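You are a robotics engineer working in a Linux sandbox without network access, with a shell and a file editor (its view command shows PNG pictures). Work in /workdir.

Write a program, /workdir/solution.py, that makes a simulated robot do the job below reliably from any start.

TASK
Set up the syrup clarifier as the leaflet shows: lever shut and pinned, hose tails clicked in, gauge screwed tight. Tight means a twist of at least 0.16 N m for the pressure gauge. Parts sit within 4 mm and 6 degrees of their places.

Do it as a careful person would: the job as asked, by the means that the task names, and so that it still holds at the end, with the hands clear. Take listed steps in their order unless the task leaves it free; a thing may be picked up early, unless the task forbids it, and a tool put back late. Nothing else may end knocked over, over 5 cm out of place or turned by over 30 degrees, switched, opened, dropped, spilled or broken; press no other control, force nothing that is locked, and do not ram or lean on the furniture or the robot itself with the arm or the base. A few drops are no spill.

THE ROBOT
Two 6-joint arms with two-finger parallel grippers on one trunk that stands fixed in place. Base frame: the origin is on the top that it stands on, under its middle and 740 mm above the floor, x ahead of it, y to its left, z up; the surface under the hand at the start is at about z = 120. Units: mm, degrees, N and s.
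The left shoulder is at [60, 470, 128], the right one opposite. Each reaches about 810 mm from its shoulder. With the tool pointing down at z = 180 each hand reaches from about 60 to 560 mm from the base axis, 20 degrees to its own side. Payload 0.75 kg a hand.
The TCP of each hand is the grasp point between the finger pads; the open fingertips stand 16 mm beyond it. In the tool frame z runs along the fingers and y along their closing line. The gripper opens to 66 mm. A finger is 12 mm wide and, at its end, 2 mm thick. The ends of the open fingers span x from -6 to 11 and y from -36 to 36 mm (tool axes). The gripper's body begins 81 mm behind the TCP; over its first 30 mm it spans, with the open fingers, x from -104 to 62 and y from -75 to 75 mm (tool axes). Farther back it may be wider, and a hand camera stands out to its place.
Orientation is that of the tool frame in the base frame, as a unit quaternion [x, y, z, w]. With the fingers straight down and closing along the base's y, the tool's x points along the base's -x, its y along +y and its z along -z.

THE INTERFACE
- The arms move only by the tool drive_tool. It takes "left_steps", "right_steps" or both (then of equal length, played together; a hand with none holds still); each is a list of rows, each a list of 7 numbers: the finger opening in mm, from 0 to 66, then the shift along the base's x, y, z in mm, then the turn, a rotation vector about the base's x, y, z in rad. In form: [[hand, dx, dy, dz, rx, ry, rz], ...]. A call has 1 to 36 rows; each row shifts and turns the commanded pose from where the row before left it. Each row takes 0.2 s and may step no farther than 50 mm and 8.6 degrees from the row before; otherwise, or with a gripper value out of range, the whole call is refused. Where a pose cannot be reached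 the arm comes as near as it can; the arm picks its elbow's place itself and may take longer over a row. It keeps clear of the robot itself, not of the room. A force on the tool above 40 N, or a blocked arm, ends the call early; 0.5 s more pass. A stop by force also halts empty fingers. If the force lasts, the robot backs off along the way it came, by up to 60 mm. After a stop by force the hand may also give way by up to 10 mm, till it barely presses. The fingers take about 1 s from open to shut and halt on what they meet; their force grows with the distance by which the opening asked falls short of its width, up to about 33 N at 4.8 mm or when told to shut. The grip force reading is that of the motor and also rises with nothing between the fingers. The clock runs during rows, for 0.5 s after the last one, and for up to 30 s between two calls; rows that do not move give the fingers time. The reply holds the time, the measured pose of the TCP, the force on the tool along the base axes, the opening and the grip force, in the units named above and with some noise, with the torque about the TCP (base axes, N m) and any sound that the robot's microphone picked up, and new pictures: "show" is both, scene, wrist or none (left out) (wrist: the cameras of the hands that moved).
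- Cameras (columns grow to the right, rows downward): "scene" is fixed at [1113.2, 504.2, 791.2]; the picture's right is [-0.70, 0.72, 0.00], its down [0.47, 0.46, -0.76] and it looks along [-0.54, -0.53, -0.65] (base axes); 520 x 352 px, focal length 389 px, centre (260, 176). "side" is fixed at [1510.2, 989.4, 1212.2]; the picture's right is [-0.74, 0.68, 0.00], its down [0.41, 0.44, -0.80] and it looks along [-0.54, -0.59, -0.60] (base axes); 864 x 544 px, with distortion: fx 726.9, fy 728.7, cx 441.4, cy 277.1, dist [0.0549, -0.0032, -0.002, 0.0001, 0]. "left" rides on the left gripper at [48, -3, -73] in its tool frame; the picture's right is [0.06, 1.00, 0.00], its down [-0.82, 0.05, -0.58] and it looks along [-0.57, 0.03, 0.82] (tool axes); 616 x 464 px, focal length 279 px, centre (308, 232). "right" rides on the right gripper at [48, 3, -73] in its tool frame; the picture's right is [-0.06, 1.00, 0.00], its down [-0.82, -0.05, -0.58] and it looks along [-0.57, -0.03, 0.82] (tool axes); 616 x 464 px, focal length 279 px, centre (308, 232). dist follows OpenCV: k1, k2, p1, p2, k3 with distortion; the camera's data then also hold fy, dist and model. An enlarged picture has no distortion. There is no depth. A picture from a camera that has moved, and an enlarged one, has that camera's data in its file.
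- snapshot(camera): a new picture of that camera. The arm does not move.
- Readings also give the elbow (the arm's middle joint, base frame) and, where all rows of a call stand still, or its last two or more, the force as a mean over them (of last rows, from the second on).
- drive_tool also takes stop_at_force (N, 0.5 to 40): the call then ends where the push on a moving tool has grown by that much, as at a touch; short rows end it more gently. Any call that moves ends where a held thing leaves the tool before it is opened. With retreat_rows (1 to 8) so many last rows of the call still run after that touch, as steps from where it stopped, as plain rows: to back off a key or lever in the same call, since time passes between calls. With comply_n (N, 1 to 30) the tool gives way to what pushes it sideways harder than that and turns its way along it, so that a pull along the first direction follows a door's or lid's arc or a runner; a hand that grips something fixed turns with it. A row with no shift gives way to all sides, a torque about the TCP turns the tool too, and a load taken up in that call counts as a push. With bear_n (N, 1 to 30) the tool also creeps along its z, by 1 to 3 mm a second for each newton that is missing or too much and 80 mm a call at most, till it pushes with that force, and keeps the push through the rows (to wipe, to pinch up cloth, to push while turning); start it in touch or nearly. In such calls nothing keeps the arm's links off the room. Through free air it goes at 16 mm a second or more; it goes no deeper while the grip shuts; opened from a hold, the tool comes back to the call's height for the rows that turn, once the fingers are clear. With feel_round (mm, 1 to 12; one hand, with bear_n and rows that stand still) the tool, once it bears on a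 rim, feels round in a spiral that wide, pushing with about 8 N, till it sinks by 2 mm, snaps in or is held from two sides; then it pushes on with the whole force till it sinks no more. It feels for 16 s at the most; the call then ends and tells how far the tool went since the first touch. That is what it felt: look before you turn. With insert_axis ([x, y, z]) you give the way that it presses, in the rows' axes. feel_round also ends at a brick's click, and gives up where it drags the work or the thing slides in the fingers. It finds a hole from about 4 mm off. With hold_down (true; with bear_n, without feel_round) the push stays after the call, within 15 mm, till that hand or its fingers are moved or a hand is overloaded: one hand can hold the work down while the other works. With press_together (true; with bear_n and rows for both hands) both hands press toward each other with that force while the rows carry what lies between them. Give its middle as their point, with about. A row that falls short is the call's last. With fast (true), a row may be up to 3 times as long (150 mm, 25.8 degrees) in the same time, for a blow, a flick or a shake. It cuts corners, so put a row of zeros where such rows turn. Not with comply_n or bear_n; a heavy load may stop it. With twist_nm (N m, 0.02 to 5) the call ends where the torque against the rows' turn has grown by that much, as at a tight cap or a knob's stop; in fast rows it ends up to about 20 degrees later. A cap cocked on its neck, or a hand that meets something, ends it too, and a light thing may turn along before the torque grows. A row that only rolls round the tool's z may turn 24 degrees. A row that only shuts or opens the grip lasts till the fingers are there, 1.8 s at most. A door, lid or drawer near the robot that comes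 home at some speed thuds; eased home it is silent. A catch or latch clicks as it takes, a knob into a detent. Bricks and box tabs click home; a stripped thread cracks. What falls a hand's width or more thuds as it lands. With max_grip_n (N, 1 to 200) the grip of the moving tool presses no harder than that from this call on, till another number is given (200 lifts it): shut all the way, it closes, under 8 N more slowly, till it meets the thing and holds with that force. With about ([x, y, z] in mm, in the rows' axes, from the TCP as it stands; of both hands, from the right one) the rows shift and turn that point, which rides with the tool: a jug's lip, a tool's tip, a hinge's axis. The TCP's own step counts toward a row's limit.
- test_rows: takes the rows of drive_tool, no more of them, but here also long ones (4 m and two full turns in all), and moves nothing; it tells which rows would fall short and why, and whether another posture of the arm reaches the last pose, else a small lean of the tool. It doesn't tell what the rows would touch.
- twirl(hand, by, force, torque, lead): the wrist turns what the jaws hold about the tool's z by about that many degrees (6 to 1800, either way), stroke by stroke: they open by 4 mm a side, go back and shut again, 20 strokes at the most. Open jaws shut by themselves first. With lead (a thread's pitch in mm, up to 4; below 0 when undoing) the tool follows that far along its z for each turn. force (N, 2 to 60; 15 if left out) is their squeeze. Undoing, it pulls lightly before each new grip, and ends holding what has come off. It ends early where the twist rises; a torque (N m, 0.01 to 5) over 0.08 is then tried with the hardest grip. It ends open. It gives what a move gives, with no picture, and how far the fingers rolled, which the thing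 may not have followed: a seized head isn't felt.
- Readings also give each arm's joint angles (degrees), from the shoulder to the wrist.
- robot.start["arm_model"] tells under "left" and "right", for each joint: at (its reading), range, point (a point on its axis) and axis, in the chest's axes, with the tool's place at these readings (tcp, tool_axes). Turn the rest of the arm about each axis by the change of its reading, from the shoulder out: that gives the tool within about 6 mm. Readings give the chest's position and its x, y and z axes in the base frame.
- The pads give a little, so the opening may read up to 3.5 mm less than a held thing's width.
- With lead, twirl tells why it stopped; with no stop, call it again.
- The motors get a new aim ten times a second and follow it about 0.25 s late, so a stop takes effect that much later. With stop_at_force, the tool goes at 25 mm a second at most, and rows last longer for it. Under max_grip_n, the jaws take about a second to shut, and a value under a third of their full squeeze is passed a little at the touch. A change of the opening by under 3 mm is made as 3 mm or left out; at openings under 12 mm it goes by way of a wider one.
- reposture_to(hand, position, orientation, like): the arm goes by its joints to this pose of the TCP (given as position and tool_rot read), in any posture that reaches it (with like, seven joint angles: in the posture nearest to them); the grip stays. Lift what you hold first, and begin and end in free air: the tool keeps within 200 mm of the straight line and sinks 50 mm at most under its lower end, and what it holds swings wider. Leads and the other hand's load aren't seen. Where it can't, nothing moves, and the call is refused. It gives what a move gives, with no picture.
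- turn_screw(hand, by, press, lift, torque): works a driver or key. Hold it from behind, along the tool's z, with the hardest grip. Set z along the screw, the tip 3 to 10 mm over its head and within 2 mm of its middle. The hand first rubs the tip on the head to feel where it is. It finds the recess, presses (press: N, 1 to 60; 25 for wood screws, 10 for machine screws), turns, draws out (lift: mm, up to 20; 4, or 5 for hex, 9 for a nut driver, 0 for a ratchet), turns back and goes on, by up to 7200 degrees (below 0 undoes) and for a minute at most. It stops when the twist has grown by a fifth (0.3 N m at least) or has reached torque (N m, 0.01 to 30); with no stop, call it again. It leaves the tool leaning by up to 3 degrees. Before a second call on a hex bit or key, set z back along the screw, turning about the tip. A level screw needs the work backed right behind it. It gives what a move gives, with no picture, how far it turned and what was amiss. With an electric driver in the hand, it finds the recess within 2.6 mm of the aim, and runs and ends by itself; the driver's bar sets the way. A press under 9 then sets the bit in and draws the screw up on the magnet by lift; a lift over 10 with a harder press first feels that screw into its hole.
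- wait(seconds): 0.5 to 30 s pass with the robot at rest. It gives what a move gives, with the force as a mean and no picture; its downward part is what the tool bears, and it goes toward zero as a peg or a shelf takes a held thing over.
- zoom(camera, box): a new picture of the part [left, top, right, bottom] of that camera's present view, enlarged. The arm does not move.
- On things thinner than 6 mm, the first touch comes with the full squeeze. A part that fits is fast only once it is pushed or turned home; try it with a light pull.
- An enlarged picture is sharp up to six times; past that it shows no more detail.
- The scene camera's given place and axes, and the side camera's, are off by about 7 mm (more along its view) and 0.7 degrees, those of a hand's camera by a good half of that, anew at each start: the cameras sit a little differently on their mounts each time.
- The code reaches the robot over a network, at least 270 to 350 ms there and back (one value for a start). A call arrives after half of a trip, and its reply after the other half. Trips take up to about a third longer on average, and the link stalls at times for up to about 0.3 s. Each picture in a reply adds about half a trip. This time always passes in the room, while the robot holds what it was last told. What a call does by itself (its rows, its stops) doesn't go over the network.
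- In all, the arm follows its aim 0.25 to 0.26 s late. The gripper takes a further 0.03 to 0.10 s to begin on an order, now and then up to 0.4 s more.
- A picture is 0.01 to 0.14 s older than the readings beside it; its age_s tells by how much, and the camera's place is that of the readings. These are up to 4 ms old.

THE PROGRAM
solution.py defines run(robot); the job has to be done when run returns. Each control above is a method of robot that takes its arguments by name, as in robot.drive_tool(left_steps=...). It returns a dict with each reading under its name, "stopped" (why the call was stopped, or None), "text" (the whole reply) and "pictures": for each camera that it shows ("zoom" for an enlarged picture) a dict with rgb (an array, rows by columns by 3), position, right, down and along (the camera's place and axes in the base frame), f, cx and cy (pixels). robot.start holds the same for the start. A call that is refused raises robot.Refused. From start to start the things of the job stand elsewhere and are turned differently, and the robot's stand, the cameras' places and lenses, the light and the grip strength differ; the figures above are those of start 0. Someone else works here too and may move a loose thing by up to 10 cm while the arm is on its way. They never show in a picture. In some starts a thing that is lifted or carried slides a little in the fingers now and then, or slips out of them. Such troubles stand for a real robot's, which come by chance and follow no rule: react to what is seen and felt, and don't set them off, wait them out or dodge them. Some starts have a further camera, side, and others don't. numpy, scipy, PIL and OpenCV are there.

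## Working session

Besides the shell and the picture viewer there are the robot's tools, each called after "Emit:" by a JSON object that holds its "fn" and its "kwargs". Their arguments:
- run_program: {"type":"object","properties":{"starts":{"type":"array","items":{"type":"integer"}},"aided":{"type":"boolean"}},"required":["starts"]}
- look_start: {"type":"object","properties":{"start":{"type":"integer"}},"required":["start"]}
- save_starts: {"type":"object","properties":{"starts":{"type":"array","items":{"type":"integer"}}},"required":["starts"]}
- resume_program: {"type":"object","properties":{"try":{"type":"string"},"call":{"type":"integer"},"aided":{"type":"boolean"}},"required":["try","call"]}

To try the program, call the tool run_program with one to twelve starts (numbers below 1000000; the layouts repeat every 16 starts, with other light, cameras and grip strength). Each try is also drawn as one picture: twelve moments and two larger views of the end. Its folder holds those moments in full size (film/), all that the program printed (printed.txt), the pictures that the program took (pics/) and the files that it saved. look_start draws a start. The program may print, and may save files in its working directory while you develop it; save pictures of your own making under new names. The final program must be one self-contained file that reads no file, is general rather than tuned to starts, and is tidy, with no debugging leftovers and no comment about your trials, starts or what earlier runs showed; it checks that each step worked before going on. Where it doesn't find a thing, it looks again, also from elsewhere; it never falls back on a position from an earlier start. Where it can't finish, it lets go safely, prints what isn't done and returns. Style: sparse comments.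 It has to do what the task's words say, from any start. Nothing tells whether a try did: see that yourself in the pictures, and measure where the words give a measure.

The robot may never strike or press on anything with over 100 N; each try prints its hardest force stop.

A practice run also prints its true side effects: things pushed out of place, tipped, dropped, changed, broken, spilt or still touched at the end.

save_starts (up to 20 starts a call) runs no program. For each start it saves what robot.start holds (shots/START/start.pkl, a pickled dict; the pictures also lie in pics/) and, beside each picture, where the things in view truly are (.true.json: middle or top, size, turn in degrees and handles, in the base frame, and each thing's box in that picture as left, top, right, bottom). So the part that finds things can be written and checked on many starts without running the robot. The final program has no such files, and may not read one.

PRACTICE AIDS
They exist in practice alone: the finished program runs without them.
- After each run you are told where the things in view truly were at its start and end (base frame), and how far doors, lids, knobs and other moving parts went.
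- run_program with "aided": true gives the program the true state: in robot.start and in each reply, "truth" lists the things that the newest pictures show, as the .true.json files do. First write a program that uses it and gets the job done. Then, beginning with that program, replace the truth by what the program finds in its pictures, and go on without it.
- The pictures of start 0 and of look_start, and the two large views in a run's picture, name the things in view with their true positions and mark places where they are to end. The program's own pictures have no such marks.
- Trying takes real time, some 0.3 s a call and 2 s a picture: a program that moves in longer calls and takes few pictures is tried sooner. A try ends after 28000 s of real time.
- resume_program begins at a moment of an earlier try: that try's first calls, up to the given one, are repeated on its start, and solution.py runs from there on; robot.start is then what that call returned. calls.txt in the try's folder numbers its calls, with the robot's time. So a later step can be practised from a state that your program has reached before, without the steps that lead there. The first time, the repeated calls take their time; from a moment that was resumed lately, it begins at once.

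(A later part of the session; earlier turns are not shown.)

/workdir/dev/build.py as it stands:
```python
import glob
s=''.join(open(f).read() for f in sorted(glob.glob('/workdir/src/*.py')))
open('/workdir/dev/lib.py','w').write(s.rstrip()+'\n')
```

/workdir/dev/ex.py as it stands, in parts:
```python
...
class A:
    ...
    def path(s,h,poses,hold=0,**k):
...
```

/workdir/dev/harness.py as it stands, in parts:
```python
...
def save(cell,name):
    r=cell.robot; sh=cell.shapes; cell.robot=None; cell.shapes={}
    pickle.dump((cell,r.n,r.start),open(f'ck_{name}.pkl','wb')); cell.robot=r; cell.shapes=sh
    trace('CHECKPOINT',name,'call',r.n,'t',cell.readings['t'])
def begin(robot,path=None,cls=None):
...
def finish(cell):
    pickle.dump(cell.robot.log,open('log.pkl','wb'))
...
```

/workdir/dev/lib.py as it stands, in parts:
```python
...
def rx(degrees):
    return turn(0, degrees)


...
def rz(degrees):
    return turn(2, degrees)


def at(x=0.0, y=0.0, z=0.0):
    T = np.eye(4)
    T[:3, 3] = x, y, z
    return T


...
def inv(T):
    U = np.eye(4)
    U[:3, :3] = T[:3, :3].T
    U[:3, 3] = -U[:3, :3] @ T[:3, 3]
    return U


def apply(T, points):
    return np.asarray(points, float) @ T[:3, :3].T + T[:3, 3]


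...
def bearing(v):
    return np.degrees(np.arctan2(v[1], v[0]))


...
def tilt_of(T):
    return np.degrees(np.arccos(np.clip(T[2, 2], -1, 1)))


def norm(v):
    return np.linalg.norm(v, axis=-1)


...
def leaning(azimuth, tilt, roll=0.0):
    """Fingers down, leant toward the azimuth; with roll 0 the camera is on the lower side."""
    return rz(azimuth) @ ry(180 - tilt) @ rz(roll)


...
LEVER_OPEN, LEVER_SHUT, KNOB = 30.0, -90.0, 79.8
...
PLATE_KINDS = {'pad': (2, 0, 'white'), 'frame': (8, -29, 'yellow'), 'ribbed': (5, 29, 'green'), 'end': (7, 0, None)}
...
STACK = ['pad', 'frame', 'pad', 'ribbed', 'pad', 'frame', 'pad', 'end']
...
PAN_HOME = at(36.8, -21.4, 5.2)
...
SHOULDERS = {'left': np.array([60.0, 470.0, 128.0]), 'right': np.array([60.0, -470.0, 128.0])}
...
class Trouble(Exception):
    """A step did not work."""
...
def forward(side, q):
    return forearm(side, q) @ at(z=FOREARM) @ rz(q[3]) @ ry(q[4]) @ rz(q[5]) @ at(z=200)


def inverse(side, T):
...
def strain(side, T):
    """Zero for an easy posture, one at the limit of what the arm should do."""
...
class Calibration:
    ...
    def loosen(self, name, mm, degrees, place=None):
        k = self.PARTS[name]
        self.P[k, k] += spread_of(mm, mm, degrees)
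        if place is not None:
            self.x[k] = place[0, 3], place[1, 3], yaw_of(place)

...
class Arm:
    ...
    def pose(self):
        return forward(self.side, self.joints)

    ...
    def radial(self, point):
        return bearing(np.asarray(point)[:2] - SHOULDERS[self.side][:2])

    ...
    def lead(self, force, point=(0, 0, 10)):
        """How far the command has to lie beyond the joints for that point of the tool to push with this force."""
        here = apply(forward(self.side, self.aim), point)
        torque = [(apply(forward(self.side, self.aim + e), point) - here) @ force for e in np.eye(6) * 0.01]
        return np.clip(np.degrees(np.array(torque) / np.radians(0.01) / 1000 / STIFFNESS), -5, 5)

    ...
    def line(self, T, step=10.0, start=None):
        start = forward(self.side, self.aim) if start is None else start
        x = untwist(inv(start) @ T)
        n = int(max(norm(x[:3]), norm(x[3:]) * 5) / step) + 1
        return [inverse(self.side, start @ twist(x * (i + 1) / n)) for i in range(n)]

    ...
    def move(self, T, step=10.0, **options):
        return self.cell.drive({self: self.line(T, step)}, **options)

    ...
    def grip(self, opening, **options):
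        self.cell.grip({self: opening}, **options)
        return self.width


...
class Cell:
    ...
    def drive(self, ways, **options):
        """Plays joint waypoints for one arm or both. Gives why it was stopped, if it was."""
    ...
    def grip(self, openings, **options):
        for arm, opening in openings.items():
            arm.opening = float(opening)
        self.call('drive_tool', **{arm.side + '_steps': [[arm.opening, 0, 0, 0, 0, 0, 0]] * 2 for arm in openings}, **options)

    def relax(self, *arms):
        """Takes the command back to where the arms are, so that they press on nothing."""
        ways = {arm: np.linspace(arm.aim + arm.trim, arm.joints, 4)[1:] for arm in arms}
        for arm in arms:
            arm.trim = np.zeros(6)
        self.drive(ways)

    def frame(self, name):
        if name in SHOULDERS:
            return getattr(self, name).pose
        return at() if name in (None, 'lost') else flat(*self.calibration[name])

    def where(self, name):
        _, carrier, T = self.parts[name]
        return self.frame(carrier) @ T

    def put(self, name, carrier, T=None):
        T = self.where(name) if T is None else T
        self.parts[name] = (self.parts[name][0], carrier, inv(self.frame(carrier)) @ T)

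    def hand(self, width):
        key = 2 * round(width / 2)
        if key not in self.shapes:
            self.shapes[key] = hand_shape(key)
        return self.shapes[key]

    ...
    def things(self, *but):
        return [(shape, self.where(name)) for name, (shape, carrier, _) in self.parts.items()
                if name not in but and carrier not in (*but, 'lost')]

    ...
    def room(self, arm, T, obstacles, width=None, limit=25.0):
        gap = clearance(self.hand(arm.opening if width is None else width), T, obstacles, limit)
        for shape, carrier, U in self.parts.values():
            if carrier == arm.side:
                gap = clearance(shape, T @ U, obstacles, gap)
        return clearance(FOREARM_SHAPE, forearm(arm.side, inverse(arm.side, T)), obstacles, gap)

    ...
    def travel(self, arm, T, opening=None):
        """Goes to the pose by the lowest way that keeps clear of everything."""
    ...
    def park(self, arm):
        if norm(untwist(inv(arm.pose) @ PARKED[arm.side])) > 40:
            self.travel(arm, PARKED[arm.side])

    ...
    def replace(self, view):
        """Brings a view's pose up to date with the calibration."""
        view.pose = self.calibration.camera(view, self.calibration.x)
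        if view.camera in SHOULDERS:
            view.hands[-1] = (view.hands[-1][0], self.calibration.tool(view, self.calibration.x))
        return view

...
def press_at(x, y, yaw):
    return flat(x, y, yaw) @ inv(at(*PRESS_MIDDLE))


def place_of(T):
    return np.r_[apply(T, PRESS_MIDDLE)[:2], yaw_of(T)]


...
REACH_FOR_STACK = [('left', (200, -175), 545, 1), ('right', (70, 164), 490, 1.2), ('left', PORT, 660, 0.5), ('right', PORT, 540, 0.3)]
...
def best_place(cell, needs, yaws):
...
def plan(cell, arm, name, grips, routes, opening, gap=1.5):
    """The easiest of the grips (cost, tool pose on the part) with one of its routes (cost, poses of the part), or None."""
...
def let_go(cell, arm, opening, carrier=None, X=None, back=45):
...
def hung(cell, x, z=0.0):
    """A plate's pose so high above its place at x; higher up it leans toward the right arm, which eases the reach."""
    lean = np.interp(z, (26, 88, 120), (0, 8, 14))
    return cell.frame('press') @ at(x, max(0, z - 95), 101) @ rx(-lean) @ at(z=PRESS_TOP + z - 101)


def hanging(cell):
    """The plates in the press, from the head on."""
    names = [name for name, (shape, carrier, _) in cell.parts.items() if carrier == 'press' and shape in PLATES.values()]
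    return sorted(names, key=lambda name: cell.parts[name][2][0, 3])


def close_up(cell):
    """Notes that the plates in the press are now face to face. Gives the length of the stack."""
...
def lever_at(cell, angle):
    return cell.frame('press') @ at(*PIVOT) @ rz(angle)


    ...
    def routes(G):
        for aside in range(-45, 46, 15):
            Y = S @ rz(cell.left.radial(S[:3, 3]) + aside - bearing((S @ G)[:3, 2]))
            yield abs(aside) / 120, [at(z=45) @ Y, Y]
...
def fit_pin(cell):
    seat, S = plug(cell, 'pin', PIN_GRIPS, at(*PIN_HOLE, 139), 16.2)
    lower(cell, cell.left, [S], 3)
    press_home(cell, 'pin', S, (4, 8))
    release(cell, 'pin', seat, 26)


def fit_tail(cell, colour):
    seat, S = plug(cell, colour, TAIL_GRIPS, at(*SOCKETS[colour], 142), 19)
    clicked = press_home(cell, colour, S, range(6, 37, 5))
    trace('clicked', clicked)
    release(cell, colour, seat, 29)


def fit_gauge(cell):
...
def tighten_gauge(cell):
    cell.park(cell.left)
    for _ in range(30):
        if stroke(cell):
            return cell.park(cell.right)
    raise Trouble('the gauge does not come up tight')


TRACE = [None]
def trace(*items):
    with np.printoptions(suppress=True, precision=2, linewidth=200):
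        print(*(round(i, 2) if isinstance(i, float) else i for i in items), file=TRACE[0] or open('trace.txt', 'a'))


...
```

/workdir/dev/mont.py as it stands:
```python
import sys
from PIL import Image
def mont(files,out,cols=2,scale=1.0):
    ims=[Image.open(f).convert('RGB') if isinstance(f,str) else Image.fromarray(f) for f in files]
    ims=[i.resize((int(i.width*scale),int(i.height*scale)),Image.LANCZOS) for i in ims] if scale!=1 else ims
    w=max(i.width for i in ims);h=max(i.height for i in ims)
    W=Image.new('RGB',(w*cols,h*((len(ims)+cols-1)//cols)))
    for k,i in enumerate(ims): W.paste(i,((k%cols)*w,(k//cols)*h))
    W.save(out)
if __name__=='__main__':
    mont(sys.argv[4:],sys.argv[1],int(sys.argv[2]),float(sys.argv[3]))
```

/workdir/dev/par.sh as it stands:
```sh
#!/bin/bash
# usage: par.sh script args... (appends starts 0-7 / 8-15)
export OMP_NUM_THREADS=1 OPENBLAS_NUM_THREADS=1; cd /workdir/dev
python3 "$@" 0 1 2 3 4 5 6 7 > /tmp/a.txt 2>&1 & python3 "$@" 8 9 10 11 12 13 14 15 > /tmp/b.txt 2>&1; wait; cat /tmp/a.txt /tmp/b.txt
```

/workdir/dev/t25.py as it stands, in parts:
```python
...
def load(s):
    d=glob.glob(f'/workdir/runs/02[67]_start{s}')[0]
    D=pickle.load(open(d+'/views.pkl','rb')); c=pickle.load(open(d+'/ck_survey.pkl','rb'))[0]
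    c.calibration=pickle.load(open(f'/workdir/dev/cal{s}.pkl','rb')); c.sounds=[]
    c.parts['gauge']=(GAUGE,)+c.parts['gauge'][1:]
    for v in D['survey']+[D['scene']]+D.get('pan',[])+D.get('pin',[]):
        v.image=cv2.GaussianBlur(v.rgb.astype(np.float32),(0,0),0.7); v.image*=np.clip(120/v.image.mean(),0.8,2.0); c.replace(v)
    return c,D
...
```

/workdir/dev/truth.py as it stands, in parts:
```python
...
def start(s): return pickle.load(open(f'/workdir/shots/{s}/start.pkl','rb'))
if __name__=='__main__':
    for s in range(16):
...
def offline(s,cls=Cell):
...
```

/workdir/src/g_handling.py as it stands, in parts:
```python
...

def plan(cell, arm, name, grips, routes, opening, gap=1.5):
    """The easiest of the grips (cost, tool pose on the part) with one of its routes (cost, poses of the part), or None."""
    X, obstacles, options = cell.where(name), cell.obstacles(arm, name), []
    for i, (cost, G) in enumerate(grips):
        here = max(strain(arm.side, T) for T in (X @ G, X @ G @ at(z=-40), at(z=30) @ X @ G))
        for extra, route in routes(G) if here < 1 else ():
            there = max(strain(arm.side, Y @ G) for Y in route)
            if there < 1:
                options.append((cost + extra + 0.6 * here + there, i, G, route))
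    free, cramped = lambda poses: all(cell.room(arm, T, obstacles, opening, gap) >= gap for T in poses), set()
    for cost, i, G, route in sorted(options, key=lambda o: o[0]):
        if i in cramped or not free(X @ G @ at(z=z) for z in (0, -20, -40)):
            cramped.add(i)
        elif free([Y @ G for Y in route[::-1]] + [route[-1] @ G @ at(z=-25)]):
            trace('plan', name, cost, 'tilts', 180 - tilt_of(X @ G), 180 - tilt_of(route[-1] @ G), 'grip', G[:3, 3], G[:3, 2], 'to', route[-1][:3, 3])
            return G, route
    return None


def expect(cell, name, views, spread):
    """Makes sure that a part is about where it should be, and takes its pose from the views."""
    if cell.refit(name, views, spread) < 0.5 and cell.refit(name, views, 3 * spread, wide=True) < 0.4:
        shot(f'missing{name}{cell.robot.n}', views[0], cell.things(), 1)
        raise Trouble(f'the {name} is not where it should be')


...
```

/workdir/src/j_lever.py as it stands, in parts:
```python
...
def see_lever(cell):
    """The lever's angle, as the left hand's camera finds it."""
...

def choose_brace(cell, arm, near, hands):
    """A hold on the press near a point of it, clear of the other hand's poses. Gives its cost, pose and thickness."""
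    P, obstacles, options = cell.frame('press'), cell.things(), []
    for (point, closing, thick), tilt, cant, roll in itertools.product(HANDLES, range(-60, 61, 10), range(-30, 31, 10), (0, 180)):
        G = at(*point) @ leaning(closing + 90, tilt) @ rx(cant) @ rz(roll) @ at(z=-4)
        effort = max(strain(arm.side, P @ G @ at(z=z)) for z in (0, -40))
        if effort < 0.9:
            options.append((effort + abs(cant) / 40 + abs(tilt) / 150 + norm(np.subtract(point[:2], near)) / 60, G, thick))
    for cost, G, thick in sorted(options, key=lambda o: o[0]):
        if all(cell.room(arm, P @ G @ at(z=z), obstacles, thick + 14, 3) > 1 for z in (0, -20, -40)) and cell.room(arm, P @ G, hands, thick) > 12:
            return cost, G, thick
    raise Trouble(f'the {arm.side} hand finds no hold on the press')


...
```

```bash
cd /workdir && cat > dev/t34.py <<'EOF'
from truth import *
cell,n,st=pickle.load(open('/workdir/runs/031_start0/ck_plates.pkl','rb'))
P=cell.frame('press'); arm=cell.right
print([(n,round(cell.parts[n][2][0,3],1)) for n in hanging(cell)])
grips = [(tilt / 150, at(KNOB, 0, 156) @ leaning(azimuth, tilt, roll) @ at(z=-4)) for tilt in range(5, 76, 10) for azimuth in range(0, 360, 15) for roll in (0, 180)]
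arc = [lever_at(cell, a) for a in np.linspace(30, 12, 3)]
G = plan(cell, arm, 'lever', grips, lambda G:[(0,arc)], 36,2.5)[0]
print('G',G[:3,2],G[:3,0])
hands=[(cell.hand(36), X @ G @ at(z=z)) for X in arc for z in (0, -45)]
arm=cell.left; obstacles=cell.things()
for point,closing,thick in HANDLES:
    out=[]
    for tilt, cant, roll in itertools.product(range(-60, 61, 10), range(-30, 31, 10), (0, 180)):
        B = at(*point) @ leaning(closing + 90, tilt) @ rx(cant) @ rz(roll) @ at(z=-4)
        e=max(strain(arm.side, P @ B @ at(z=z)) for z in (0, -40))
        if e<0.9: out.append((tilt,cant,roll,e,cell.room(arm,P@B,obstacles,thick+14),cell.room(arm,P@B,hands,thick)))
    out=np.array(out); print(point,len(out))
    if len(out): print(out[np.argsort(-np.minimum(out[:,4]*4,out[:,5]))[:3]])
EOF
cd dev && python3 t34.py
```

```text
[]
plan lever 0.76 tilts 55.0 55.0 grip [ 77.48   2.32 158.29] [ 0.58 -0.58 -0.57] to [431.4   68.25   0.  ]
G [ 0.58 -0.58 -0.57] [-0.41  0.41 -0.82]
(24, -58, 103) 37
[[ 40.    20.     0.     0.83  -6.2    2.53]
 [ 40.    20.   180.     0.83  -6.68   2.53]
 [ 50.    20.     0.     0.33  -6.86   8.04]]
(24, 58, 103) 53
[[ 50.    10.     0.     0.    -7.93 -24.79]
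 [ 50.     0.     0.     0.61  -8.04 -32.64]
 [ 20.   -30.     0.     0.08  -4.79 -33.56]]
(52, -58, 103) 48
[[ 50.    30.   180.     0.45  -5.98  25.  ]
 [ 60.    30.   180.     0.1   -6.35  25.  ]
 [ 50.    30.     0.     0.45  -6.37  25.  ]]
(52, 58, 103) 62
[[ 50.     0.     0.     0.68  -7.36 -28.1 ]
 [ 30.   -10.     0.     0.    -6.52 -29.75]
 [ 40.    10.     0.     0.    -7.66 -22.69]]
(80, -58, 103) 59
[[ 30.   -10.   180.     0.42  -5.64 -15.48]
 [ 40.    30.     0.     0.49  -6.22  21.75]
 [ 40.    20.     0.     0.    -6.24  10.15]]
(80, 58, 103) 71
[[ 40.     0.     0.     0.09  -6.61 -24.96]
 [ 40.   -20.     0.     0.43  -6.04 -27.08]
 [ 40.   -20.   180.     0.58  -6.8  -27.08]]
(116, -58, 103) 72
[[ 20.    10.   180.     0.14  -3.62  -5.63]
 [ 20.    10.     0.     0.14  -3.81  -5.63]
 [ 20.    20.     0.     0.62  -3.85   7.79]]
(116, 58, 103) 79
[[ 10.   -30.     0.     0.     0.23 -25.72]
 [ 30.   -20.     0.     0.    -6.59 -18.14]
 [ 20.   -30.   180.     0.74  -7.26 -15.74]]
(-74, 0, 120) 13
[[ 60.    10.     0.     0.6  -12.17 -36.14]
 [ 50.   -20.     0.     0.49  -9.7  -49.29]
 [ 50.     0.     0.     0.77  -7.36 -49.5 ]]
(-54, 0, 120) 21
[[ 50.    10.     0.     0.71  -8.52 -24.27]
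 [ 60.     0.     0.     0.38 -11.19 -46.57]
 [ 60.    20.     0.     0.68 -11.9   -3.64]]
(-16, -56, 125) 14
[[-20.   -30.     0.     0.87  -7.91 -42.45]
 [-20.   -30.   180.     0.87  -7.4  -42.45]
 [-60.   -30.   180.     0.   -12.15 -49.11]]
(-16, -34, 125) 14
[[-60.   -30.     0.     0.   -12.48 -50.17]
 [-60.   -30.   180.     0.   -12.48 -50.17]
 [-20.   -30.     0.     0.72  -8.27 -50.25]]
(-16, 34, 125) 22
[[-50.   -30.   180.     0.    -7.95 -32.42]
 [-50.   -30.     0.     0.    -7.95 -32.42]
 [-30.   -30.     0.     0.18  -7.95 -43.74]]
(-16, 56, 125) 24
[[-40.   -30.   180.     0.    -7.47 -31.27]
 [-40.   -30.     0.     0.    -6.97 -31.27]
 [-30.   -30.     0.     0.13  -7.95 -33.97]]
(138.5, 42, 110) 118
[[-30.   -10.     0.     0.    -6.16 -13.28]
 [-30.     0.     0.     0.    -3.8  -27.78]
 [-30.     0.   180.     0.    -4.81 -27.78]]
(138.5, -64, 113) 86
[[  0.   -30.     0.     0.     0.51   3.04]
 [ 50.   -30.     0.     0.49   0.51  25.  ]
 [ 20.   -30.     0.     0.     0.51  22.85]]
(118.3, -36, 126) 82
[[ 30.   -20.   180.     0.67  -0.65  11.07]
 [ 20.   -20.   180.     0.35  -0.65   2.49]
 [ 30.   -20.     0.     0.67  -0.74   5.25]]
```

```bash
cd /workdir && python3 - <<'EOF'
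import re
p='src/g_handling.py'; s=open(p).read()
old=s[s.index('def plan(cell'):s.index('def expect(')]
new='''def plans(cell, arm, name, grips, routes, opening, gap):
    """The grips (cost, tool pose on the part) that the arm can carry along one of their routes (cost, poses of the part), easiest first."""
    X, obstacles, options = cell.where(name), cell.obstacles(arm, name), []
    for i, (cost, G) in enumerate(grips):
        here = max(strain(arm.side, T) for T in (X @ G, X @ G @ at(z=-40), at(z=30) @ X @ G))
        for extra, route in routes(G) if here < 1 else ():
            there = max(strain(arm.side, Y @ G) for Y in route)
            if there < 1:
                options.append((cost + extra + 0.6 * here + there, i, G, route))
    free, cramped = lambda poses: all(cell.room(arm, T, obstacles, opening, gap) >= gap for T in poses), set()
    for cost, i, G, route in sorted(options, key=lambda o: o[0]):
        if i in cramped or not free(X @ G @ at(z=z) for z in (0, -20, -40)):
            cramped.add(i)
        elif free([Y @ G for Y in route[::-1]] + [route[-1] @ G @ at(z=-25)]):
            trace('plan', name, cost, 'tilts', 180 - tilt_of(X @ G), 180 - tilt_of(route[-1] @ G), 'grip', G[:3, 3], G[:3, 2], 'to', route[-1][:3, 3])
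            yield G, route


def plan(cell, arm, name, grips, routes, opening, gap=1.5):
    return next(plans(cell, arm, name, grips, routes, opening, gap), None)


'''
s=s.replace(old,new); open(p,'w').write(s)
EOF
python3 dev/build.py; cat > dev/t35.py <<'EOF'
from truth import *
import io
def loaded(s,needs=None):
    c=offline(s); lib.TRACE[0]=io.StringIO()
    goal=best_place(c,needs or REACH_FOR_STACK,range(100,131,3)); c.calibration.loosen('press',0,0,press_at(*goal))
    for kind in STACK:
        name=[n for n,(_,k,_) in c.parts.items() if n.startswith(kind) and k=='rack'][-1 if kind=='pad' else 0]
        c.put(name,'press',hung(c,close_up(c)+PLATE_KINDS[kind][0]))
    c.put('pan','press',c.frame('press')@PAN_HOME)
    return c,goal
if __name__=='__main__':
  for s in map(int,sys.argv[1:]):
    cell,goal=loaded(s); P=cell.frame('press'); arm=cell.right
    grips = [(tilt / 150, at(KNOB, 0, 156) @ leaning(azimuth, tilt, roll) @ at(z=-4)) for tilt in range(5, 76, 10) for azimuth in range(0, 360, 15) for roll in (0, 180)]
    arc = [lever_at(cell, a) for a in np.linspace(30, 12, 3)]
    Gs=[G for G,_ in itertools.islice(plans(cell, arm, 'lever', grips, lambda G:[(0,arc)], 36,2.5),6)]
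    print(s,goal,'knob dist',norm(apply(arc[0],(KNOB,0,0))[:2]-SHOULDERS['right'][:2]).round(),[(round(180-tilt_of(G)),round(bearing(G[:3,2])),round(max(strain('right',X@G) for X in arc),1)) for G in Gs])
    arm=cell.left; obstacles=cell.things()
    out=[]
    for y,tilt, cant, roll in itertools.product((-36,-42),range(-60, 61, 10), range(-30, 31, 10), (0, 180)):
        B = at(118.3,y,126) @ leaning(90, tilt) @ rx(cant) @ rz(roll) @ at(z=-4)
        e=max(strain(arm.side, P @ B @ at(z=z)) for z in (0, -40))
        if e<0.9:
            r=cell.room(arm,P@B,obstacles,60,4)
            if r>0.5:
                out.append((y,tilt,cant,roll,e,r,*[cell.room(arm,P@B,[(cell.hand(36), X @ G @ at(z=z)) for X in arc[::2] for z in (0, -45)],48) for G in Gs[:3]]))
    out=np.array(out)
    if len(out): out=out[out[:,6:].max(1)>10]; print(out[np.argsort(np.abs(out[:,2])/40+out[:,4]+np.abs(out[:,1])/150)[:2]])
EOF
dev/par.sh t35.py
```

```text
0 [478.   2. 112.] knob dist 669.0 [(55, -60, np.float64(0.3)), (65, -45, np.float64(0.4)), (55, -45, np.float64(0.3)), (45, -75, np.float64(0.7)), (55, -75, np.float64(0.5)), (45, -60, np.float64(0.6))]
[]
1 [427.  14. 112.] knob dist 658.0 [(55, -45, np.float64(0.1)), (45, -60, np.float64(0.4)), (45, -75, np.float64(0.5)), (55, -60, np.float64(0.5)), (45, -45, np.float64(0.5)), (65, -45, np.float64(0.8))]
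[[-42.    20.   -10.   180.     0.22   3.46   3.     5.77  12.69]
 [-36.    30.   -10.   180.     0.44   3.46  10.6   12.41  21.38]]
2 [442.   2. 109.] knob dist 661.0 [(55, -45, np.float64(0.1)), (45, -60, np.float64(0.5)), (55, -60, np.float64(0.5)), (45, -75, np.float64(0.6)), (45, -45, np.float64(0.5)), (65, -45, np.float64(0.8))]
[[-42.    20.   -10.   180.     0.77   3.46   3.     5.77  10.76]]
3 [502. -46. 124.] knob dist 607.0 [(45, -105, 0), (45, -90, 0), (45, -75, 0), (45, -60, 0), (55, -45, 0), (35, -75, np.float64(0.1))]
[]
4 [463.  -4. 112.] knob dist 657.0 [(55, -45, np.float64(0.0)), (55, -60, np.float64(0.5)), (45, -75, np.float64(0.5)), (45, -60, np.float64(0.4)), (65, -45, np.float64(0.5)), (45, -90, np.float64(0.8))]
[]
5 [427.   5. 109.] knob dist 657.0 [(55, -45, np.float64(0.2)), (45, -60, np.float64(0.4)), (45, -75, np.float64(0.6)), (45, -45, np.float64(0.4)), (55, -60, np.float64(0.6)), (55, -30, np.float64(0.4))]
[[-42.    20.   -10.   180.     0.5    3.46   3.     5.77  12.69]
 [-36.    30.   -10.   180.     0.74   3.46  10.6   12.41  21.38]]
6 [430.   5. 109.] knob dist 658.0 [(55, -45, np.float64(0.2)), (45, -60, np.float64(0.4)), (45, -75, np.float64(0.6)), (55, -60, np.float64(0.5)), (45, -45, np.float64(0.5)), (55, -30, np.float64(0.5))]
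[[-42.    20.   -10.   180.     0.54   3.46   3.     5.77  12.69]
 [-36.    30.   -10.   180.     0.79   3.46  10.6   12.41  21.38]]
7 [493.  14. 112.] knob dist 687.0 [(55, -60, np.float64(0.4)), (65, -45, np.float64(0.3)), (55, -75, np.float64(0.5)), (55, -45, np.float64(0.7))]
[]
8 [445.  -1. 109.] knob dist 659.0 [(55, -45, np.float64(0.1)), (45, -60, np.float64(0.4)), (55, -60, np.float64(0.5)), (45, -75, np.float64(0.6)), (45, -45, np.float64(0.5)), (65, -45, np.float64(0.8))]
[[-42.    20.   -10.   180.     0.85   3.46   3.     5.77  10.76]]
9 [484.  11. 112.] knob dist 680.0 [(55, -60, np.float64(0.2)), (65, -45, np.float64(0.3)), (55, -75, np.float64(0.4)), (55, -45, np.float64(0.5))]
[[-42.    10.   -10.   180.     0.83   3.46   1.08   0.66  10.98]]
10 [457.  -1. 109.] knob dist 664.0 [(55, -45, np.float64(0.0)), (55, -60, np.float64(0.4)), (45, -60, np.float64(0.5)), (45, -75, np.float64(0.7)), (65, -45, np.float64(0.7)), (45, -45, np.float64(0.6))]
[]
11 [478.  14. 112.] knob dist 680.0 [(55, -60, np.float64(0.2)), (65, -45, np.float64(0.4)), (55, -75, np.float64(0.5)), (55, -45, np.float64(0.5)), (45, -60, np.float64(0.9))]
[[-42.    10.   -10.   180.     0.7    3.46   1.08   0.66  10.98]]
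12 [508.   5. 118.] knob dist 670.0 [(55, -60, np.float64(0.1)), (55, -60, np.float64(0.4)), (55, -75, np.float64(0.4)), (65, -45, np.float64(0.3)), (45, -75, np.float64(0.7)), (65, -60, np.float64(1.0))]
[]
13 [505.  59. 130.] knob dist 684.0 [(75, -60, np.float64(0.3)), (75, -60, np.float64(0.3)), (55, -75, np.float64(0.3)), (65, -60, np.float64(0.3)), (65, -60, np.float64(0.3)), (55, -60, np.float64(0.7))]
[[-36.    10.   -10.   180.     0.     3.46  13.36  13.95   6.75]
 [-42.    10.   -10.   180.     0.     3.46  14.75  18.22  10.98]]
14 [397.  -1. 106.] knob dist 647.0 [(45, -60, np.float64(0.2)), (55, -30, np.float64(0.0)), (45, -45, np.float64(0.2)), (45, -75, np.float64(0.5)), (55, -45, np.float64(0.5)), (45, -30, np.float64(0.5))]
[[-36.    30.   -10.   180.     0.51   3.46  12.41  -0.23   5.09]
 [-42.    30.   -10.   180.     0.59   3.43  15.57  -0.05   8.16]]
15 [451.  -7. 109.] knob dist 656.0 [(55, -45, np.float64(0.1)), (45, -60, np.float64(0.4)), (45, -75, np.float64(0.5)), (55, -60, np.float64(0.5)), (45, -45, np.float64(0.5)), (65, -45, np.float64(0.8))]
[]
```

```bash
cd /workdir && python3 - <<'EOF'
p='src/j_lever.py'; s=open(p).read()
old=s[s.index('def choose_brace('):]
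new='''KNOB_GRIPS = [(tilt / 150, at(KNOB, 0, 156) @ leaning(azimuth, tilt, roll) @ at(z=-4))
              for tilt in range(5, 76, 10) for azimuth in range(0, 360, 15) for roll in (0, 180)]
RESTS = {'left': [(128, -30, 127.8), (128, -38, 127.8)], 'right': [(-16, 0, 129.4), (-16, 20, 129.4), (-45, 0, 129.4)]}


def choose_rest(cell, arm, hands):
    """The pose in which the shut fingers best hold the press down, clear of the other hand's poses, or None."""
    P, obstacles, options = cell.frame('press'), cell.things(), []
    for point, aside, tilt, roll in itertools.product(RESTS[arm.side], range(-60, 61, 20), range(0, 46, 5), (0, 45, -45, 90, -90)):
        point = apply(P, point) + (0, 0, 5 * np.sin(np.radians(tilt)))
        T = at(*point) @ leaning(arm.radial(point) + aside, tilt, roll) @ at(-3.5, 0, -16)
        effort = max(strain(arm.side, at(z=z) @ T) for z in (0, 40))
        if effort < 0.9:
            options.append((effort + tilt / 40 + abs(aside) / 200 + abs(roll) / 400, inv(P) @ T))
    free = lambda T: cell.room(arm, T, hands, 0, 20) >= 20 and cell.room(arm, at(z=8) @ T, obstacles, 0, 4) >= 4
    return next((B for _, B in sorted(options, key=lambda o: o[0]) if free(P @ B) and free(at(z=40) @ P @ B)), None)


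def choose_swing(cell, arm, helper, angle, end):
    arc = [lever_at(cell, a) for a in np.linspace(angle, end, 5)]
    for G, _ in itertools.islice(plans(cell, arm, 'lever', KNOB_GRIPS, lambda G: [(0, arc)], 36, 2.5), 4):
        B = choose_rest(cell, helper, [(cell.hand(36), X @ G @ at(z=z)) for X in arc[::2] for z in (0, -45)])
        if B is not None:
            return G, B
    raise Trouble(f'the {arm.side} hand finds no grip on the lever')


def swing_lever(cell, arm, helper, angle, end, stride, most):
    """One hand holds the press down; the other turns the lever, pushing harder where it sticks."""
    cell.park(helper)
    G, B = choose_swing(cell, arm, helper, angle, end)
    trace('rest', B[:3, 3], B[:3, 2])
    cell.travel(arm, cell.where('lever') @ G @ at(z=-45), 44)
    cell.travel(helper, at(z=40) @ cell.frame('press') @ B, 0)
    cell.drive({arm: arm.line(cell.where('lever') @ G, 7), helper: helper.line(at(z=-3) @ cell.frame('press') @ B, 7)})
    arm.grip(0)
    knob, force, held = apply(inv(G), (KNOB, 0, 156)), 0, helper.joints
    while arm.width > 15 and force <= most and angle > end + 4:
        target = max(angle - stride, end)
        push = -force * lever_at(cell, (angle + target) / 2)[:3, 1]
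        arm.trim, helper.trim = arm.lead(push, knob), helper.lead(-0.4 * push - (0, 0, min(16 + force, 28)))
        cell.drive({helper: [held] * 2})
        stopped = cell.drive({arm: [inverse(arm.side, lever_at(cell, a) @ G) for a in np.linspace(angle, target, 5)[1:]]})
        last, angle = angle, bearing(apply(inv(lever_at(cell, 0)) @ arm.pose, knob))
        trace('lever', target, angle, force, 'F', arm.force @ lever_at(cell, angle)[:3, :3], helper.force @ lever_at(cell, angle)[:3, :3], apply(inv(lever_at(cell, angle)) @ arm.pose, knob), helper.pose[:3, 3] - forward(helper.side, held)[:3, 3], arm.width)
        if stopped or norm(helper.pose[:3, 3] - forward(helper.side, held)[:3, 3]) > 12:
            break
        force = force + 3 if last - angle < 4 else max(0, force + min(0, angle - target - 2))
    cell.relax(arm, helper)
    let_go(cell, arm, 44)
    helper.move(at(z=45) @ helper.pose)
    cell.put('lever', 'press', lever_at(cell, angle))
    cell.park(cell.right)


def shut_lever(cell):
    for attempt in range(5):
        angle = see_lever(cell)
        trace('lever at', angle, place_of(cell.frame('press')))
        if angle < LEVER_SHUT + 1.5:
            return close_up(cell)
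        if angle > LEVER_OPEN - 6:
            swing_lever(cell, cell.right, cell.left, angle, angle - 18, 2, 30)
        else:
            swing_lever(cell, cell.left, cell.right, angle, LEVER_SHUT - 7, 12, 3 + 3 * attempt)
    raise Trouble('the lever does not shut')


'''
s=s.replace(old,new); open(p,'w').write(s)
EOF
python3 dev/build.py; cat > dev/t36.py <<'EOF'
from t35 import *
for s in map(int,sys.argv[1:]):
    cell,goal=loaded(s); out=[]
    for arm,helper,a,b in ((cell.right,cell.left,30,12),(cell.left,cell.right,16,-97)):
        t=time.time(); cell.put('lever','press',lever_at(cell,a))
        try:
            G,B=choose_swing(cell,arm,helper,a,b)
            out.append(f'knob tilt {180-tilt_of(G):.0f} rest {apply(B,(3.5,0,16)).round()} tilt {180-tilt_of(B):.0f} strain {strain(helper.side,cell.frame("press")@B):.1f} ({time.time()-t:.1f}s)')
        except Trouble as e: out.append(str(e))
    print(s,*out,sep=' | ')
EOF
dev/par.sh t36.py
```

```text
0 | knob tilt 55 rest [128. -38. 131.] tilt 35 strain 0.0 (1.5s) | knob tilt 35 rest [-16.  20. 132.] tilt 30 strain 0.0 (0.3s)
1 | knob tilt 55 rest [128. -38. 131.] tilt 45 strain 0.0 (3.1s) | knob tilt 15 rest [-16.  20. 131.] tilt 20 strain 0.0 (0.3s)
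2 | knob tilt 55 rest [128. -38. 131.] tilt 45 strain 0.0 (3.1s) | knob tilt 25 rest [-45.  -0. 131.] tilt 20 strain 0.0 (0.3s)
3 | knob tilt 45 rest [128. -38. 131.] tilt 35 strain 0.0 (0.9s) | knob tilt 35 rest [-16.  20. 132.] tilt 25 strain 0.0 (0.3s)
4 | knob tilt 55 rest [128. -38. 131.] tilt 45 strain 0.0 (2.8s) | knob tilt 35 rest [-16.  20. 132.] tilt 25 strain 0.0 (0.3s)
5 | knob tilt 55 rest [128. -38. 131.] tilt 45 strain 0.0 (3.1s) | knob tilt 25 rest [-45.  -0. 131.] tilt 20 strain 0.0 (0.3s)
6 | knob tilt 55 rest [128. -38. 131.] tilt 45 strain 0.0 (3.1s) | knob tilt 25 rest [-45.   0. 131.] tilt 20 strain 0.0 (0.3s)
7 | knob tilt 55 rest [128. -38. 131.] tilt 35 strain 0.0 (1.4s) | knob tilt 35 rest [-16.  20. 132.] tilt 30 strain 0.0 (0.3s)
8 | knob tilt 55 rest [128. -38. 131.] tilt 45 strain 0.0 (3.1s) | knob tilt 25 rest [-16.  20. 131.] tilt 20 strain 0.0 (0.3s)
9 | knob tilt 55 rest [128. -38. 131.] tilt 35 strain 0.0 (1.6s) | knob tilt 35 rest [-16.  20. 132.] tilt 30 strain 0.0 (0.3s)
10 | knob tilt 55 rest [128. -38. 131.] tilt 45 strain 0.0 (2.9s) | knob tilt 25 rest [-16.  20. 132.] tilt 25 strain 0.0 (0.3s)
11 | knob tilt 55 rest [128. -38. 131.] tilt 35 strain 0.0 (1.7s) | knob tilt 25 rest [-16.  20. 132.] tilt 30 strain 0.0 (0.3s)
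12 | knob tilt 55 rest [128. -38. 130.] tilt 30 strain 0.0 (1.1s) | knob tilt 35 rest [-16.  20. 132.] tilt 35 strain 0.0 (0.3s)
13 | knob tilt 75 rest [128. -38. 129.] tilt 10 strain 0.0 (0.7s) | knob tilt 15 rest [-16.  20. 133.] tilt 45 strain 0.0 (0.3s)
14 | knob tilt 45 rest [128. -38. 131.] tilt 40 strain 0.0 (2.9s) | knob tilt 15 rest [-16.  20. 131.] tilt 15 strain 0.0 (0.3s)
15 | knob tilt 55 rest [128. -38. 131.] tilt 45 strain 0.0 (2.9s) | knob tilt 25 rest [-16.  20. 131.] tilt 20 strain 0.0 (0.3s)
```

```bash
cd /workdir && python3 - <<'EOF'
p='src/j_lever.py'; s=open(p).read()
s=s.replace("cell.room(arm, T, hands, 0, 20) >= 20","cell.room(arm, T, hands, 0, 15) >= 15")
s=s.replace("[(cell.hand(36), X @ G @ at(z=z)) for X in arc[::2] for z in (0, -45)]","[(cell.hand(22), X @ G) for X in arc[::2]]")
s=s.replace("""    cell.travel(helper, at(z=40) @ cell.frame('press') @ B, 0)
    cell.drive({arm: arm.line(cell.where('lever') @ G, 7), helper: helper.line(at(z=-3) @ cell.frame('press') @ B, 7)})
    arm.grip(0)
""","""    arm.move(cell.where('lever') @ G, 7)
    arm.grip(0)
    cell.travel(helper, at(z=40) @ cell.frame('press') @ B, 0)
    helper.move(at(z=-3) @ cell.frame('press') @ B, 7)
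""")
s=s.replace("""    let_go(cell, arm, 44)
    helper.move(at(z=45) @ helper.pose)
    cell.put('lever', 'press', lever_at(cell, angle))
""","""    cell.put('lever', 'press', lever_at(cell, angle))
    helper.move(at(z=45) @ helper.pose)
    cell.park(helper)
    let_go(cell, arm, 44)
""")
s=s.replace("[(128, -30, 127.8), (128, -38, 127.8)]","[(130, -30, 127.8), (130, -41, 127.8)]")
open(p,'w').write(s)
EOF
python3 dev/build.py; dev/par.sh t36.py
```

```text
0 | knob tilt 55 rest [130. -30. 130.] tilt 30 strain 0.0 (0.8s) | knob tilt 35 rest [-16.  20. 132.] tilt 30 strain 0.0 (0.3s)
1 | knob tilt 55 rest [130. -41. 130.] tilt 30 strain 0.0 (1.4s) | knob tilt 15 rest [-16.  20. 131.] tilt 20 strain 0.0 (0.3s)
2 | knob tilt 55 rest [130. -41. 130.] tilt 25 strain 0.0 (1.3s) | knob tilt 25 rest [-16.  20. 131.] tilt 20 strain 0.0 (0.3s)
3 | knob tilt 45 rest [130. -41. 131.] tilt 40 strain 0.0 (0.6s) | knob tilt 35 rest [-16.  20. 132.] tilt 25 strain 0.0 (0.3s)
4 | knob tilt 55 rest [130. -41. 130.] tilt 25 strain 0.0 (1.0s) | knob tilt 35 rest [-16.  20. 132.] tilt 25 strain 0.0 (0.3s)
5 | knob tilt 55 rest [130. -41. 130.] tilt 25 strain 0.0 (1.4s) | knob tilt 25 rest [-16.  20. 131.] tilt 20 strain 0.0 (0.3s)
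6 | knob tilt 55 rest [130. -41. 130.] tilt 25 strain 0.0 (1.4s) | knob tilt 25 rest [-16.  20. 131.] tilt 20 strain 0.0 (0.3s)
7 | knob tilt 55 rest [130. -41. 131.] tilt 35 strain 0.0 (0.8s) | knob tilt 35 rest [-16.  20. 132.] tilt 30 strain 0.0 (0.3s)
8 | knob tilt 55 rest [130. -41. 130.] tilt 25 strain 0.0 (1.2s) | knob tilt 25 rest [-16.  20. 131.] tilt 20 strain 0.0 (0.3s)
9 | knob tilt 55 rest [130. -30. 130.] tilt 30 strain 0.0 (0.8s) | knob tilt 35 rest [-16.  20. 132.] tilt 30 strain 0.0 (0.3s)
10 | knob tilt 55 rest [130. -41. 131.] tilt 35 strain 0.0 (1.3s) | knob tilt 25 rest [-16.  20. 132.] tilt 25 strain 0.0 (0.3s)
11 | knob tilt 55 rest [130. -41. 130.] tilt 25 strain 0.0 (0.9s) | knob tilt 25 rest [-16.  20. 132.] tilt 30 strain 0.0 (0.3s)
12 | knob tilt 55 rest [130. -41. 130.] tilt 30 strain 0.0 (0.5s) | knob tilt 35 rest [-16.  20. 132.] tilt 35 strain 0.0 (0.3s)
13 | knob tilt 75 rest [130. -41. 129.] tilt 10 strain 0.0 (0.3s) | knob tilt 15 rest [-16.  20. 133.] tilt 45 strain 0.0 (0.3s)
14 | knob tilt 45 rest [130. -41. 130.] tilt 25 strain 0.0 (1.6s) | knob tilt 15 rest [-16.  20. 131.] tilt 15 strain 0.0 (0.3s)
15 | knob tilt 55 rest [130. -41. 130.] tilt 25 strain 0.0 (1.0s) | knob tilt 25 rest [-16.  20. 131.] tilt 20 strain 0.0 (0.3s)
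```

```bash
cd /workdir && cat > solution.py <<'EOF'
import sys; sys.path.insert(0,'/workdir/dev')
from harness import *
def run(robot):
    c=begin(robot,'/workdir/runs/031_start0/ck_plates.pkl')
    try:
        shut_lever(c); save(c,'lever')
        fit_pin(c); save(c,'pin')
        fit_tail(c,'red'); fit_tail(c,'blue'); save(c,'tails')
        fit_gauge(c); save(c,'gauge')
        tighten_gauge(c)
    except Trouble as e: print('TROUBLE',e)
    finally: finish(c)
EOF
```

```text
(no output)
```

Emit:
{"fn": "resume_program", "kwargs": {"try": "031_start0", "call": 466}}

```text
start 0: the program ran to its end; ended at 1031 s after 74 calls; force stops 0; side effects: none; picture: runs/032_start0/film.png
truly, at the start (base frame, mm): syrup clarifier middle [540.0, 5.0, 71.0], turned 90.0 degrees; filter pad middle [560.0, -176.0, 80.0], turned 90.0 degrees; hollow frame middle [560.0, -344.0, 80.0], turned 90.0 degrees; filter pad middle [560.0, -210.0, 80.0], turned 90.0 degrees; ribbed plate middle [560.0, -377.0, 80.0], turned 90.0 degrees; filter pad middle [560.0, -243.0, 80.0], turned 90.0 degrees; hollow frame middle [560.0, -310.0, 80.0], turned 90.0 degrees; filter pad middle [560.0, -277.0, 80.0], turned 90.0 degrees; end plate middle [560.0, -411.0, 80.0], turned 90.0 degrees; drip pan middle [501.0, 220.0, 31.0], turned 44.0 degrees; lock pin middle [622.0, 363.0, 19.0], turned -98.0 degrees; hose tail middle [602.0, 332.0, 53.0], turned 75.0 degrees; hose tail middle [553.0, 345.0, 53.0], turned 75.0 degrees; pressure gauge middle [495.0, 361.0, 65.0], turned 75.0 degrees; lamp battery middle [320.0, -720.0, 141.0], turned 94.0 degrees; lamp battery middle [320.0, -800.0, 141.0], turned 97.0 degrees
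truly, at the end (base frame, mm): syrup clarifier middle [470.0, 2.0, 71.0], turned 112.0 degrees; filter pad middle [447.0, 29.0, 91.0], turned 111.0 degrees; hollow frame middle [449.0, 18.0, 91.0], turned 112.0 degrees; filter pad middle [452.0, 8.0, 91.0], turned 112.0 degrees; ribbed plate middle [455.0, 2.0, 91.0], turned 112.0 degrees; filter pad middle [458.0, -5.0, 91.0], turned 112.0 degrees; hollow frame middle [463.0, -13.0, 91.0], turned 112.0 degrees; filter pad middle [466.0, -23.0, 91.0], turned 112.0 degrees; end plate middle [442.0, 37.0, 91.0], turned 110.0 degrees; drip pan middle [474.0, 15.0, 26.0], turned 111.0 degrees; lock pin middle [622.0, 363.0, 19.0], turned -98.0 degrees; hose tail middle [602.0, 332.0, 53.0], turned 75.0 degrees; hose tail middle [553.0, 345.0, 53.0], turned 75.0 degrees; pressure gauge middle [495.0, 361.0, 65.0], turned 75.0 degrees; clarifier fittings board middle [555.0, 293.0, 21.0], turned 75.0 degrees; lamp battery middle [320.0, -720.0, 141.0], turned 94.0 degrees
truly, parts that move: cam lever turns from 0 (shut) to 120 (open) degrees: 0 at the start, 0 to 120 on the way, 118.5 at the end
TROUBLE the left hand finds no grip on the pin
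```

```bash
cd /workdir && cat runs/032_start0/trace.txt | cut -c1-230; ls runs/032_start0
```

```text
   travel left False [-0.88  0.51  0.56]
observe press left False 3.05 0.75 [-0.21  0.43  0.42  0.04 -0.12  0.12]
observe press left False 0.99 0.68 [ 0.08  0.06  0.31  0.04 -0.14  0.01]
refit lever 0.79 [-0.15  0.1   0.12 -0.   -0.01  1.98]
lever at 29.98 [471.72  -3.1  111.14]
   travel left False [-0.27 -0.79  1.47]
plan lever 0.74 tilts 55.0 55.0 grip [ 77.48   2.32 158.29] [ 0.58 -0.58 -0.57] to [430.96  67.66   0.  ]
rest [135.76 -45.97 144.41] [-0.41  0.1  -0.91]
   travel right False [-0.82 -1.33 -2.27]
   travel left False [-1.41 -0.46 -0.28]
lever 27.98 30.48 0 F [-3.73  4.7   1.8 ] [-1.23 -0.21 17.7 ] [ 79.05   0.   155.03] [ 0.21 -0.09 -0.09] 21.5
lever 28.48 30.11 3 F [-1.79  3.18 -1.9 ] [-2.25 -1.67 19.8 ] [ 79.37   0.   154.53] [ 0.22  0.   -0.09] 21.2
lever 28.11 28.93 6 F [0.59 0.23 0.  ] [-6.21 -1.93 23.9 ] [ 80.92   0.   153.56] [ 0.22  0.11 -0.09] 20.3
lever 26.93 27.94 9 F [-1.48 13.01 -1.6 ] [-5.15 -3.67 26.7 ] [ 82.43   0.   153.1 ] [ 0.3  0.1 -0.1] 19.1
lever 25.94 25.25 12 F [ 4.68  0.59 -9.3 ] [-2.34 -3.34 25.7 ] [ 82.57  -0.   153.27] [-0.5   0.38 -0.01] 19.1
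lever 23.25 20.92 15 F [ 6.77 -3.55 -5.1 ] [-5.72 -7.23 32.5 ] [ 82.17   0.   153.11] [-0.5   0.48 -0.11] 18.8
lever 18.92 16.56 10.67 F [  6.85 -10.6   -3.7 ] [-3.59 -4.81 31.6 ] [ 82.4   -0.   153.14] [-0.49  0.39 -0.1 ] 18.8
lever 14.56 14.32 6.31 F [ 5.76 -6.56 -4.7 ] [-3.68 -4.13 28.4 ] [ 82.63   0.   153.21] [-0.49  0.29 -0.1 ] 18.8
   travel left False [-0.15  0.44  2.67]
   travel right False [-0.98 -0.14  0.81]
   travel left False [-1.05  1.24 -0.38]
observe press left False 2.99 0.71 [ 0.1  -0.27  0.27 -0.03 -0.2   0.1 ]
observe press left False 0.99 0.78 [ 0.12  0.05  0.41  0.01 -0.15 -0.03]
refit lever 0.84 [-0.21 -0.05  0.13  0.   -0.01  0.14]
lever at 16.14 [471.89  -3.12 111.22]
plan lever 0.23 tilts 35.0 35.0 grip [ 79.8    2.29 159.28] [-0.   -0.57 -0.82] to [431.02  67.58   0.  ]
rest [-17.53  23.25 147.49] [ 0.18 -0.38 -0.91]
   travel left False [-0.61 -0.01 -0.2 ]
   travel right False [-1.3   0.07 -0.63]
lever 4.14 5.1 0 F [-7.87  0.1  -0.9 ] [ 1.59 -6.7  14.8 ] [ 78.69  -0.   154.58] [-1.08 -0.92 -0.17] 21.5
lever -6.9 -6.08 0 F [-8.25 -2.53  0.  ] [ 1.94 -5.08 14.6 ] [ 78.62   0.   154.58] [-1.19 -0.91 -0.18] 21.5
lever -18.08 -16.96 0 F [-5.16 -2.02  0.3 ] [ 4.2  -4.22 14.7 ] [ 78.55  -0.   154.65] [-1.19 -1.01 -0.18] 21.5
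lever -28.96 -27.67 0 F [-5.33 -3.62 -0.5 ] [ 4.73 -3.59 14.2 ] [ 78.74   0.   154.69] [-1.28 -1.03 -0.16] 21.5
lever -39.67 -37.44 0 F [-0.6  1.7 -1.7] [ 6.17 -3.31 15.8 ] [ 78.86   0.   154.76] [-1.28 -1.13 -0.16] 21.5
lever -49.44 -47.72 0 F [ 1.71  5.32 -0.3 ] [ 5.01 -2.2  14.9 ] [ 78.63   0.   154.89] [-1.38 -1.13 -0.16] 21.5
lever -59.72 -58.11 0 F [0.16 5.62 0.6 ] [ 5.88 -0.34 16.8 ] [ 78.89   0.   154.87] [-1.38 -1.13 -0.16] 21.5
lever -70.11 -68.0 0 F [-1.31  5.76 -0.2 ] [ 6.86  0.   15.4 ] [ 79.13   0.   155.  ] [-1.38 -1.13 -0.16] 21.5
lever -80.0 -78.2 0 F [-2.5   7.35 -1.  ] [ 6.98  0.83 15.2 ] [ 79.34   0.   154.85] [-1.38 -1.23 -0.16] 21.5
lever -90.2 -88.13 0 F [-5.37  8.05 -0.1 ] [ 5.48  2.66 16.3 ] [ 79.16  -0.   154.96] [-1.48 -1.23 -0.16] 21.5
lever -97.0 -90.51 0 F [-11.91  21.08   2.5 ] [ 6.2   3.11 15.2 ] [ 79.36   0.   154.74] [-1.48 -1.23 -0.26] 21.5
lever -97.0 -91.44 3 F [-11.01  22.88   2.  ] [ 3.47  0.77 16.6 ] [ 79.38   0.   154.66] [-1.47 -1.24 -0.25] 21.5
lever -97.0 -92.24 6 F [-11.79  23.83   1.6 ] [ 3.27 -1.55 18.9 ] [ 79.23   0.   154.48] [-1.58 -1.25 -0.26] 21.2
   travel right False [1.06 1.31 2.22]
   travel left False [-0.19  1.55  1.84]
observe press left False 2.97 0.68 [-0.02  0.46 -0.01  0.03  0.   -0.11]
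observe press left False 1.0 0.67 [ 0.02  0.06 -0.06  0.01 -0.03  0.01]
refit lever 0.81 [-0.06 -0.07  0.11  0.   -0.   -4.58]
lever at -88.58 [471.55  -3.3  111.13]
CHECKPOINT lever call 536 t 1019.2
   travel left False [-0.23  2.15  1.44]
   travel left False [0.77 1.35 0.94]
seek pin 0.51 [627.87 358.77  19.34] -2.75 94.05
calls.txt
ck_lever.pkl
film
film.png
lever-89.png
lever16.png
lever30.png
log.pkl
pics
printed.txt
seekpin540.png
solution.py
trace.txt
```

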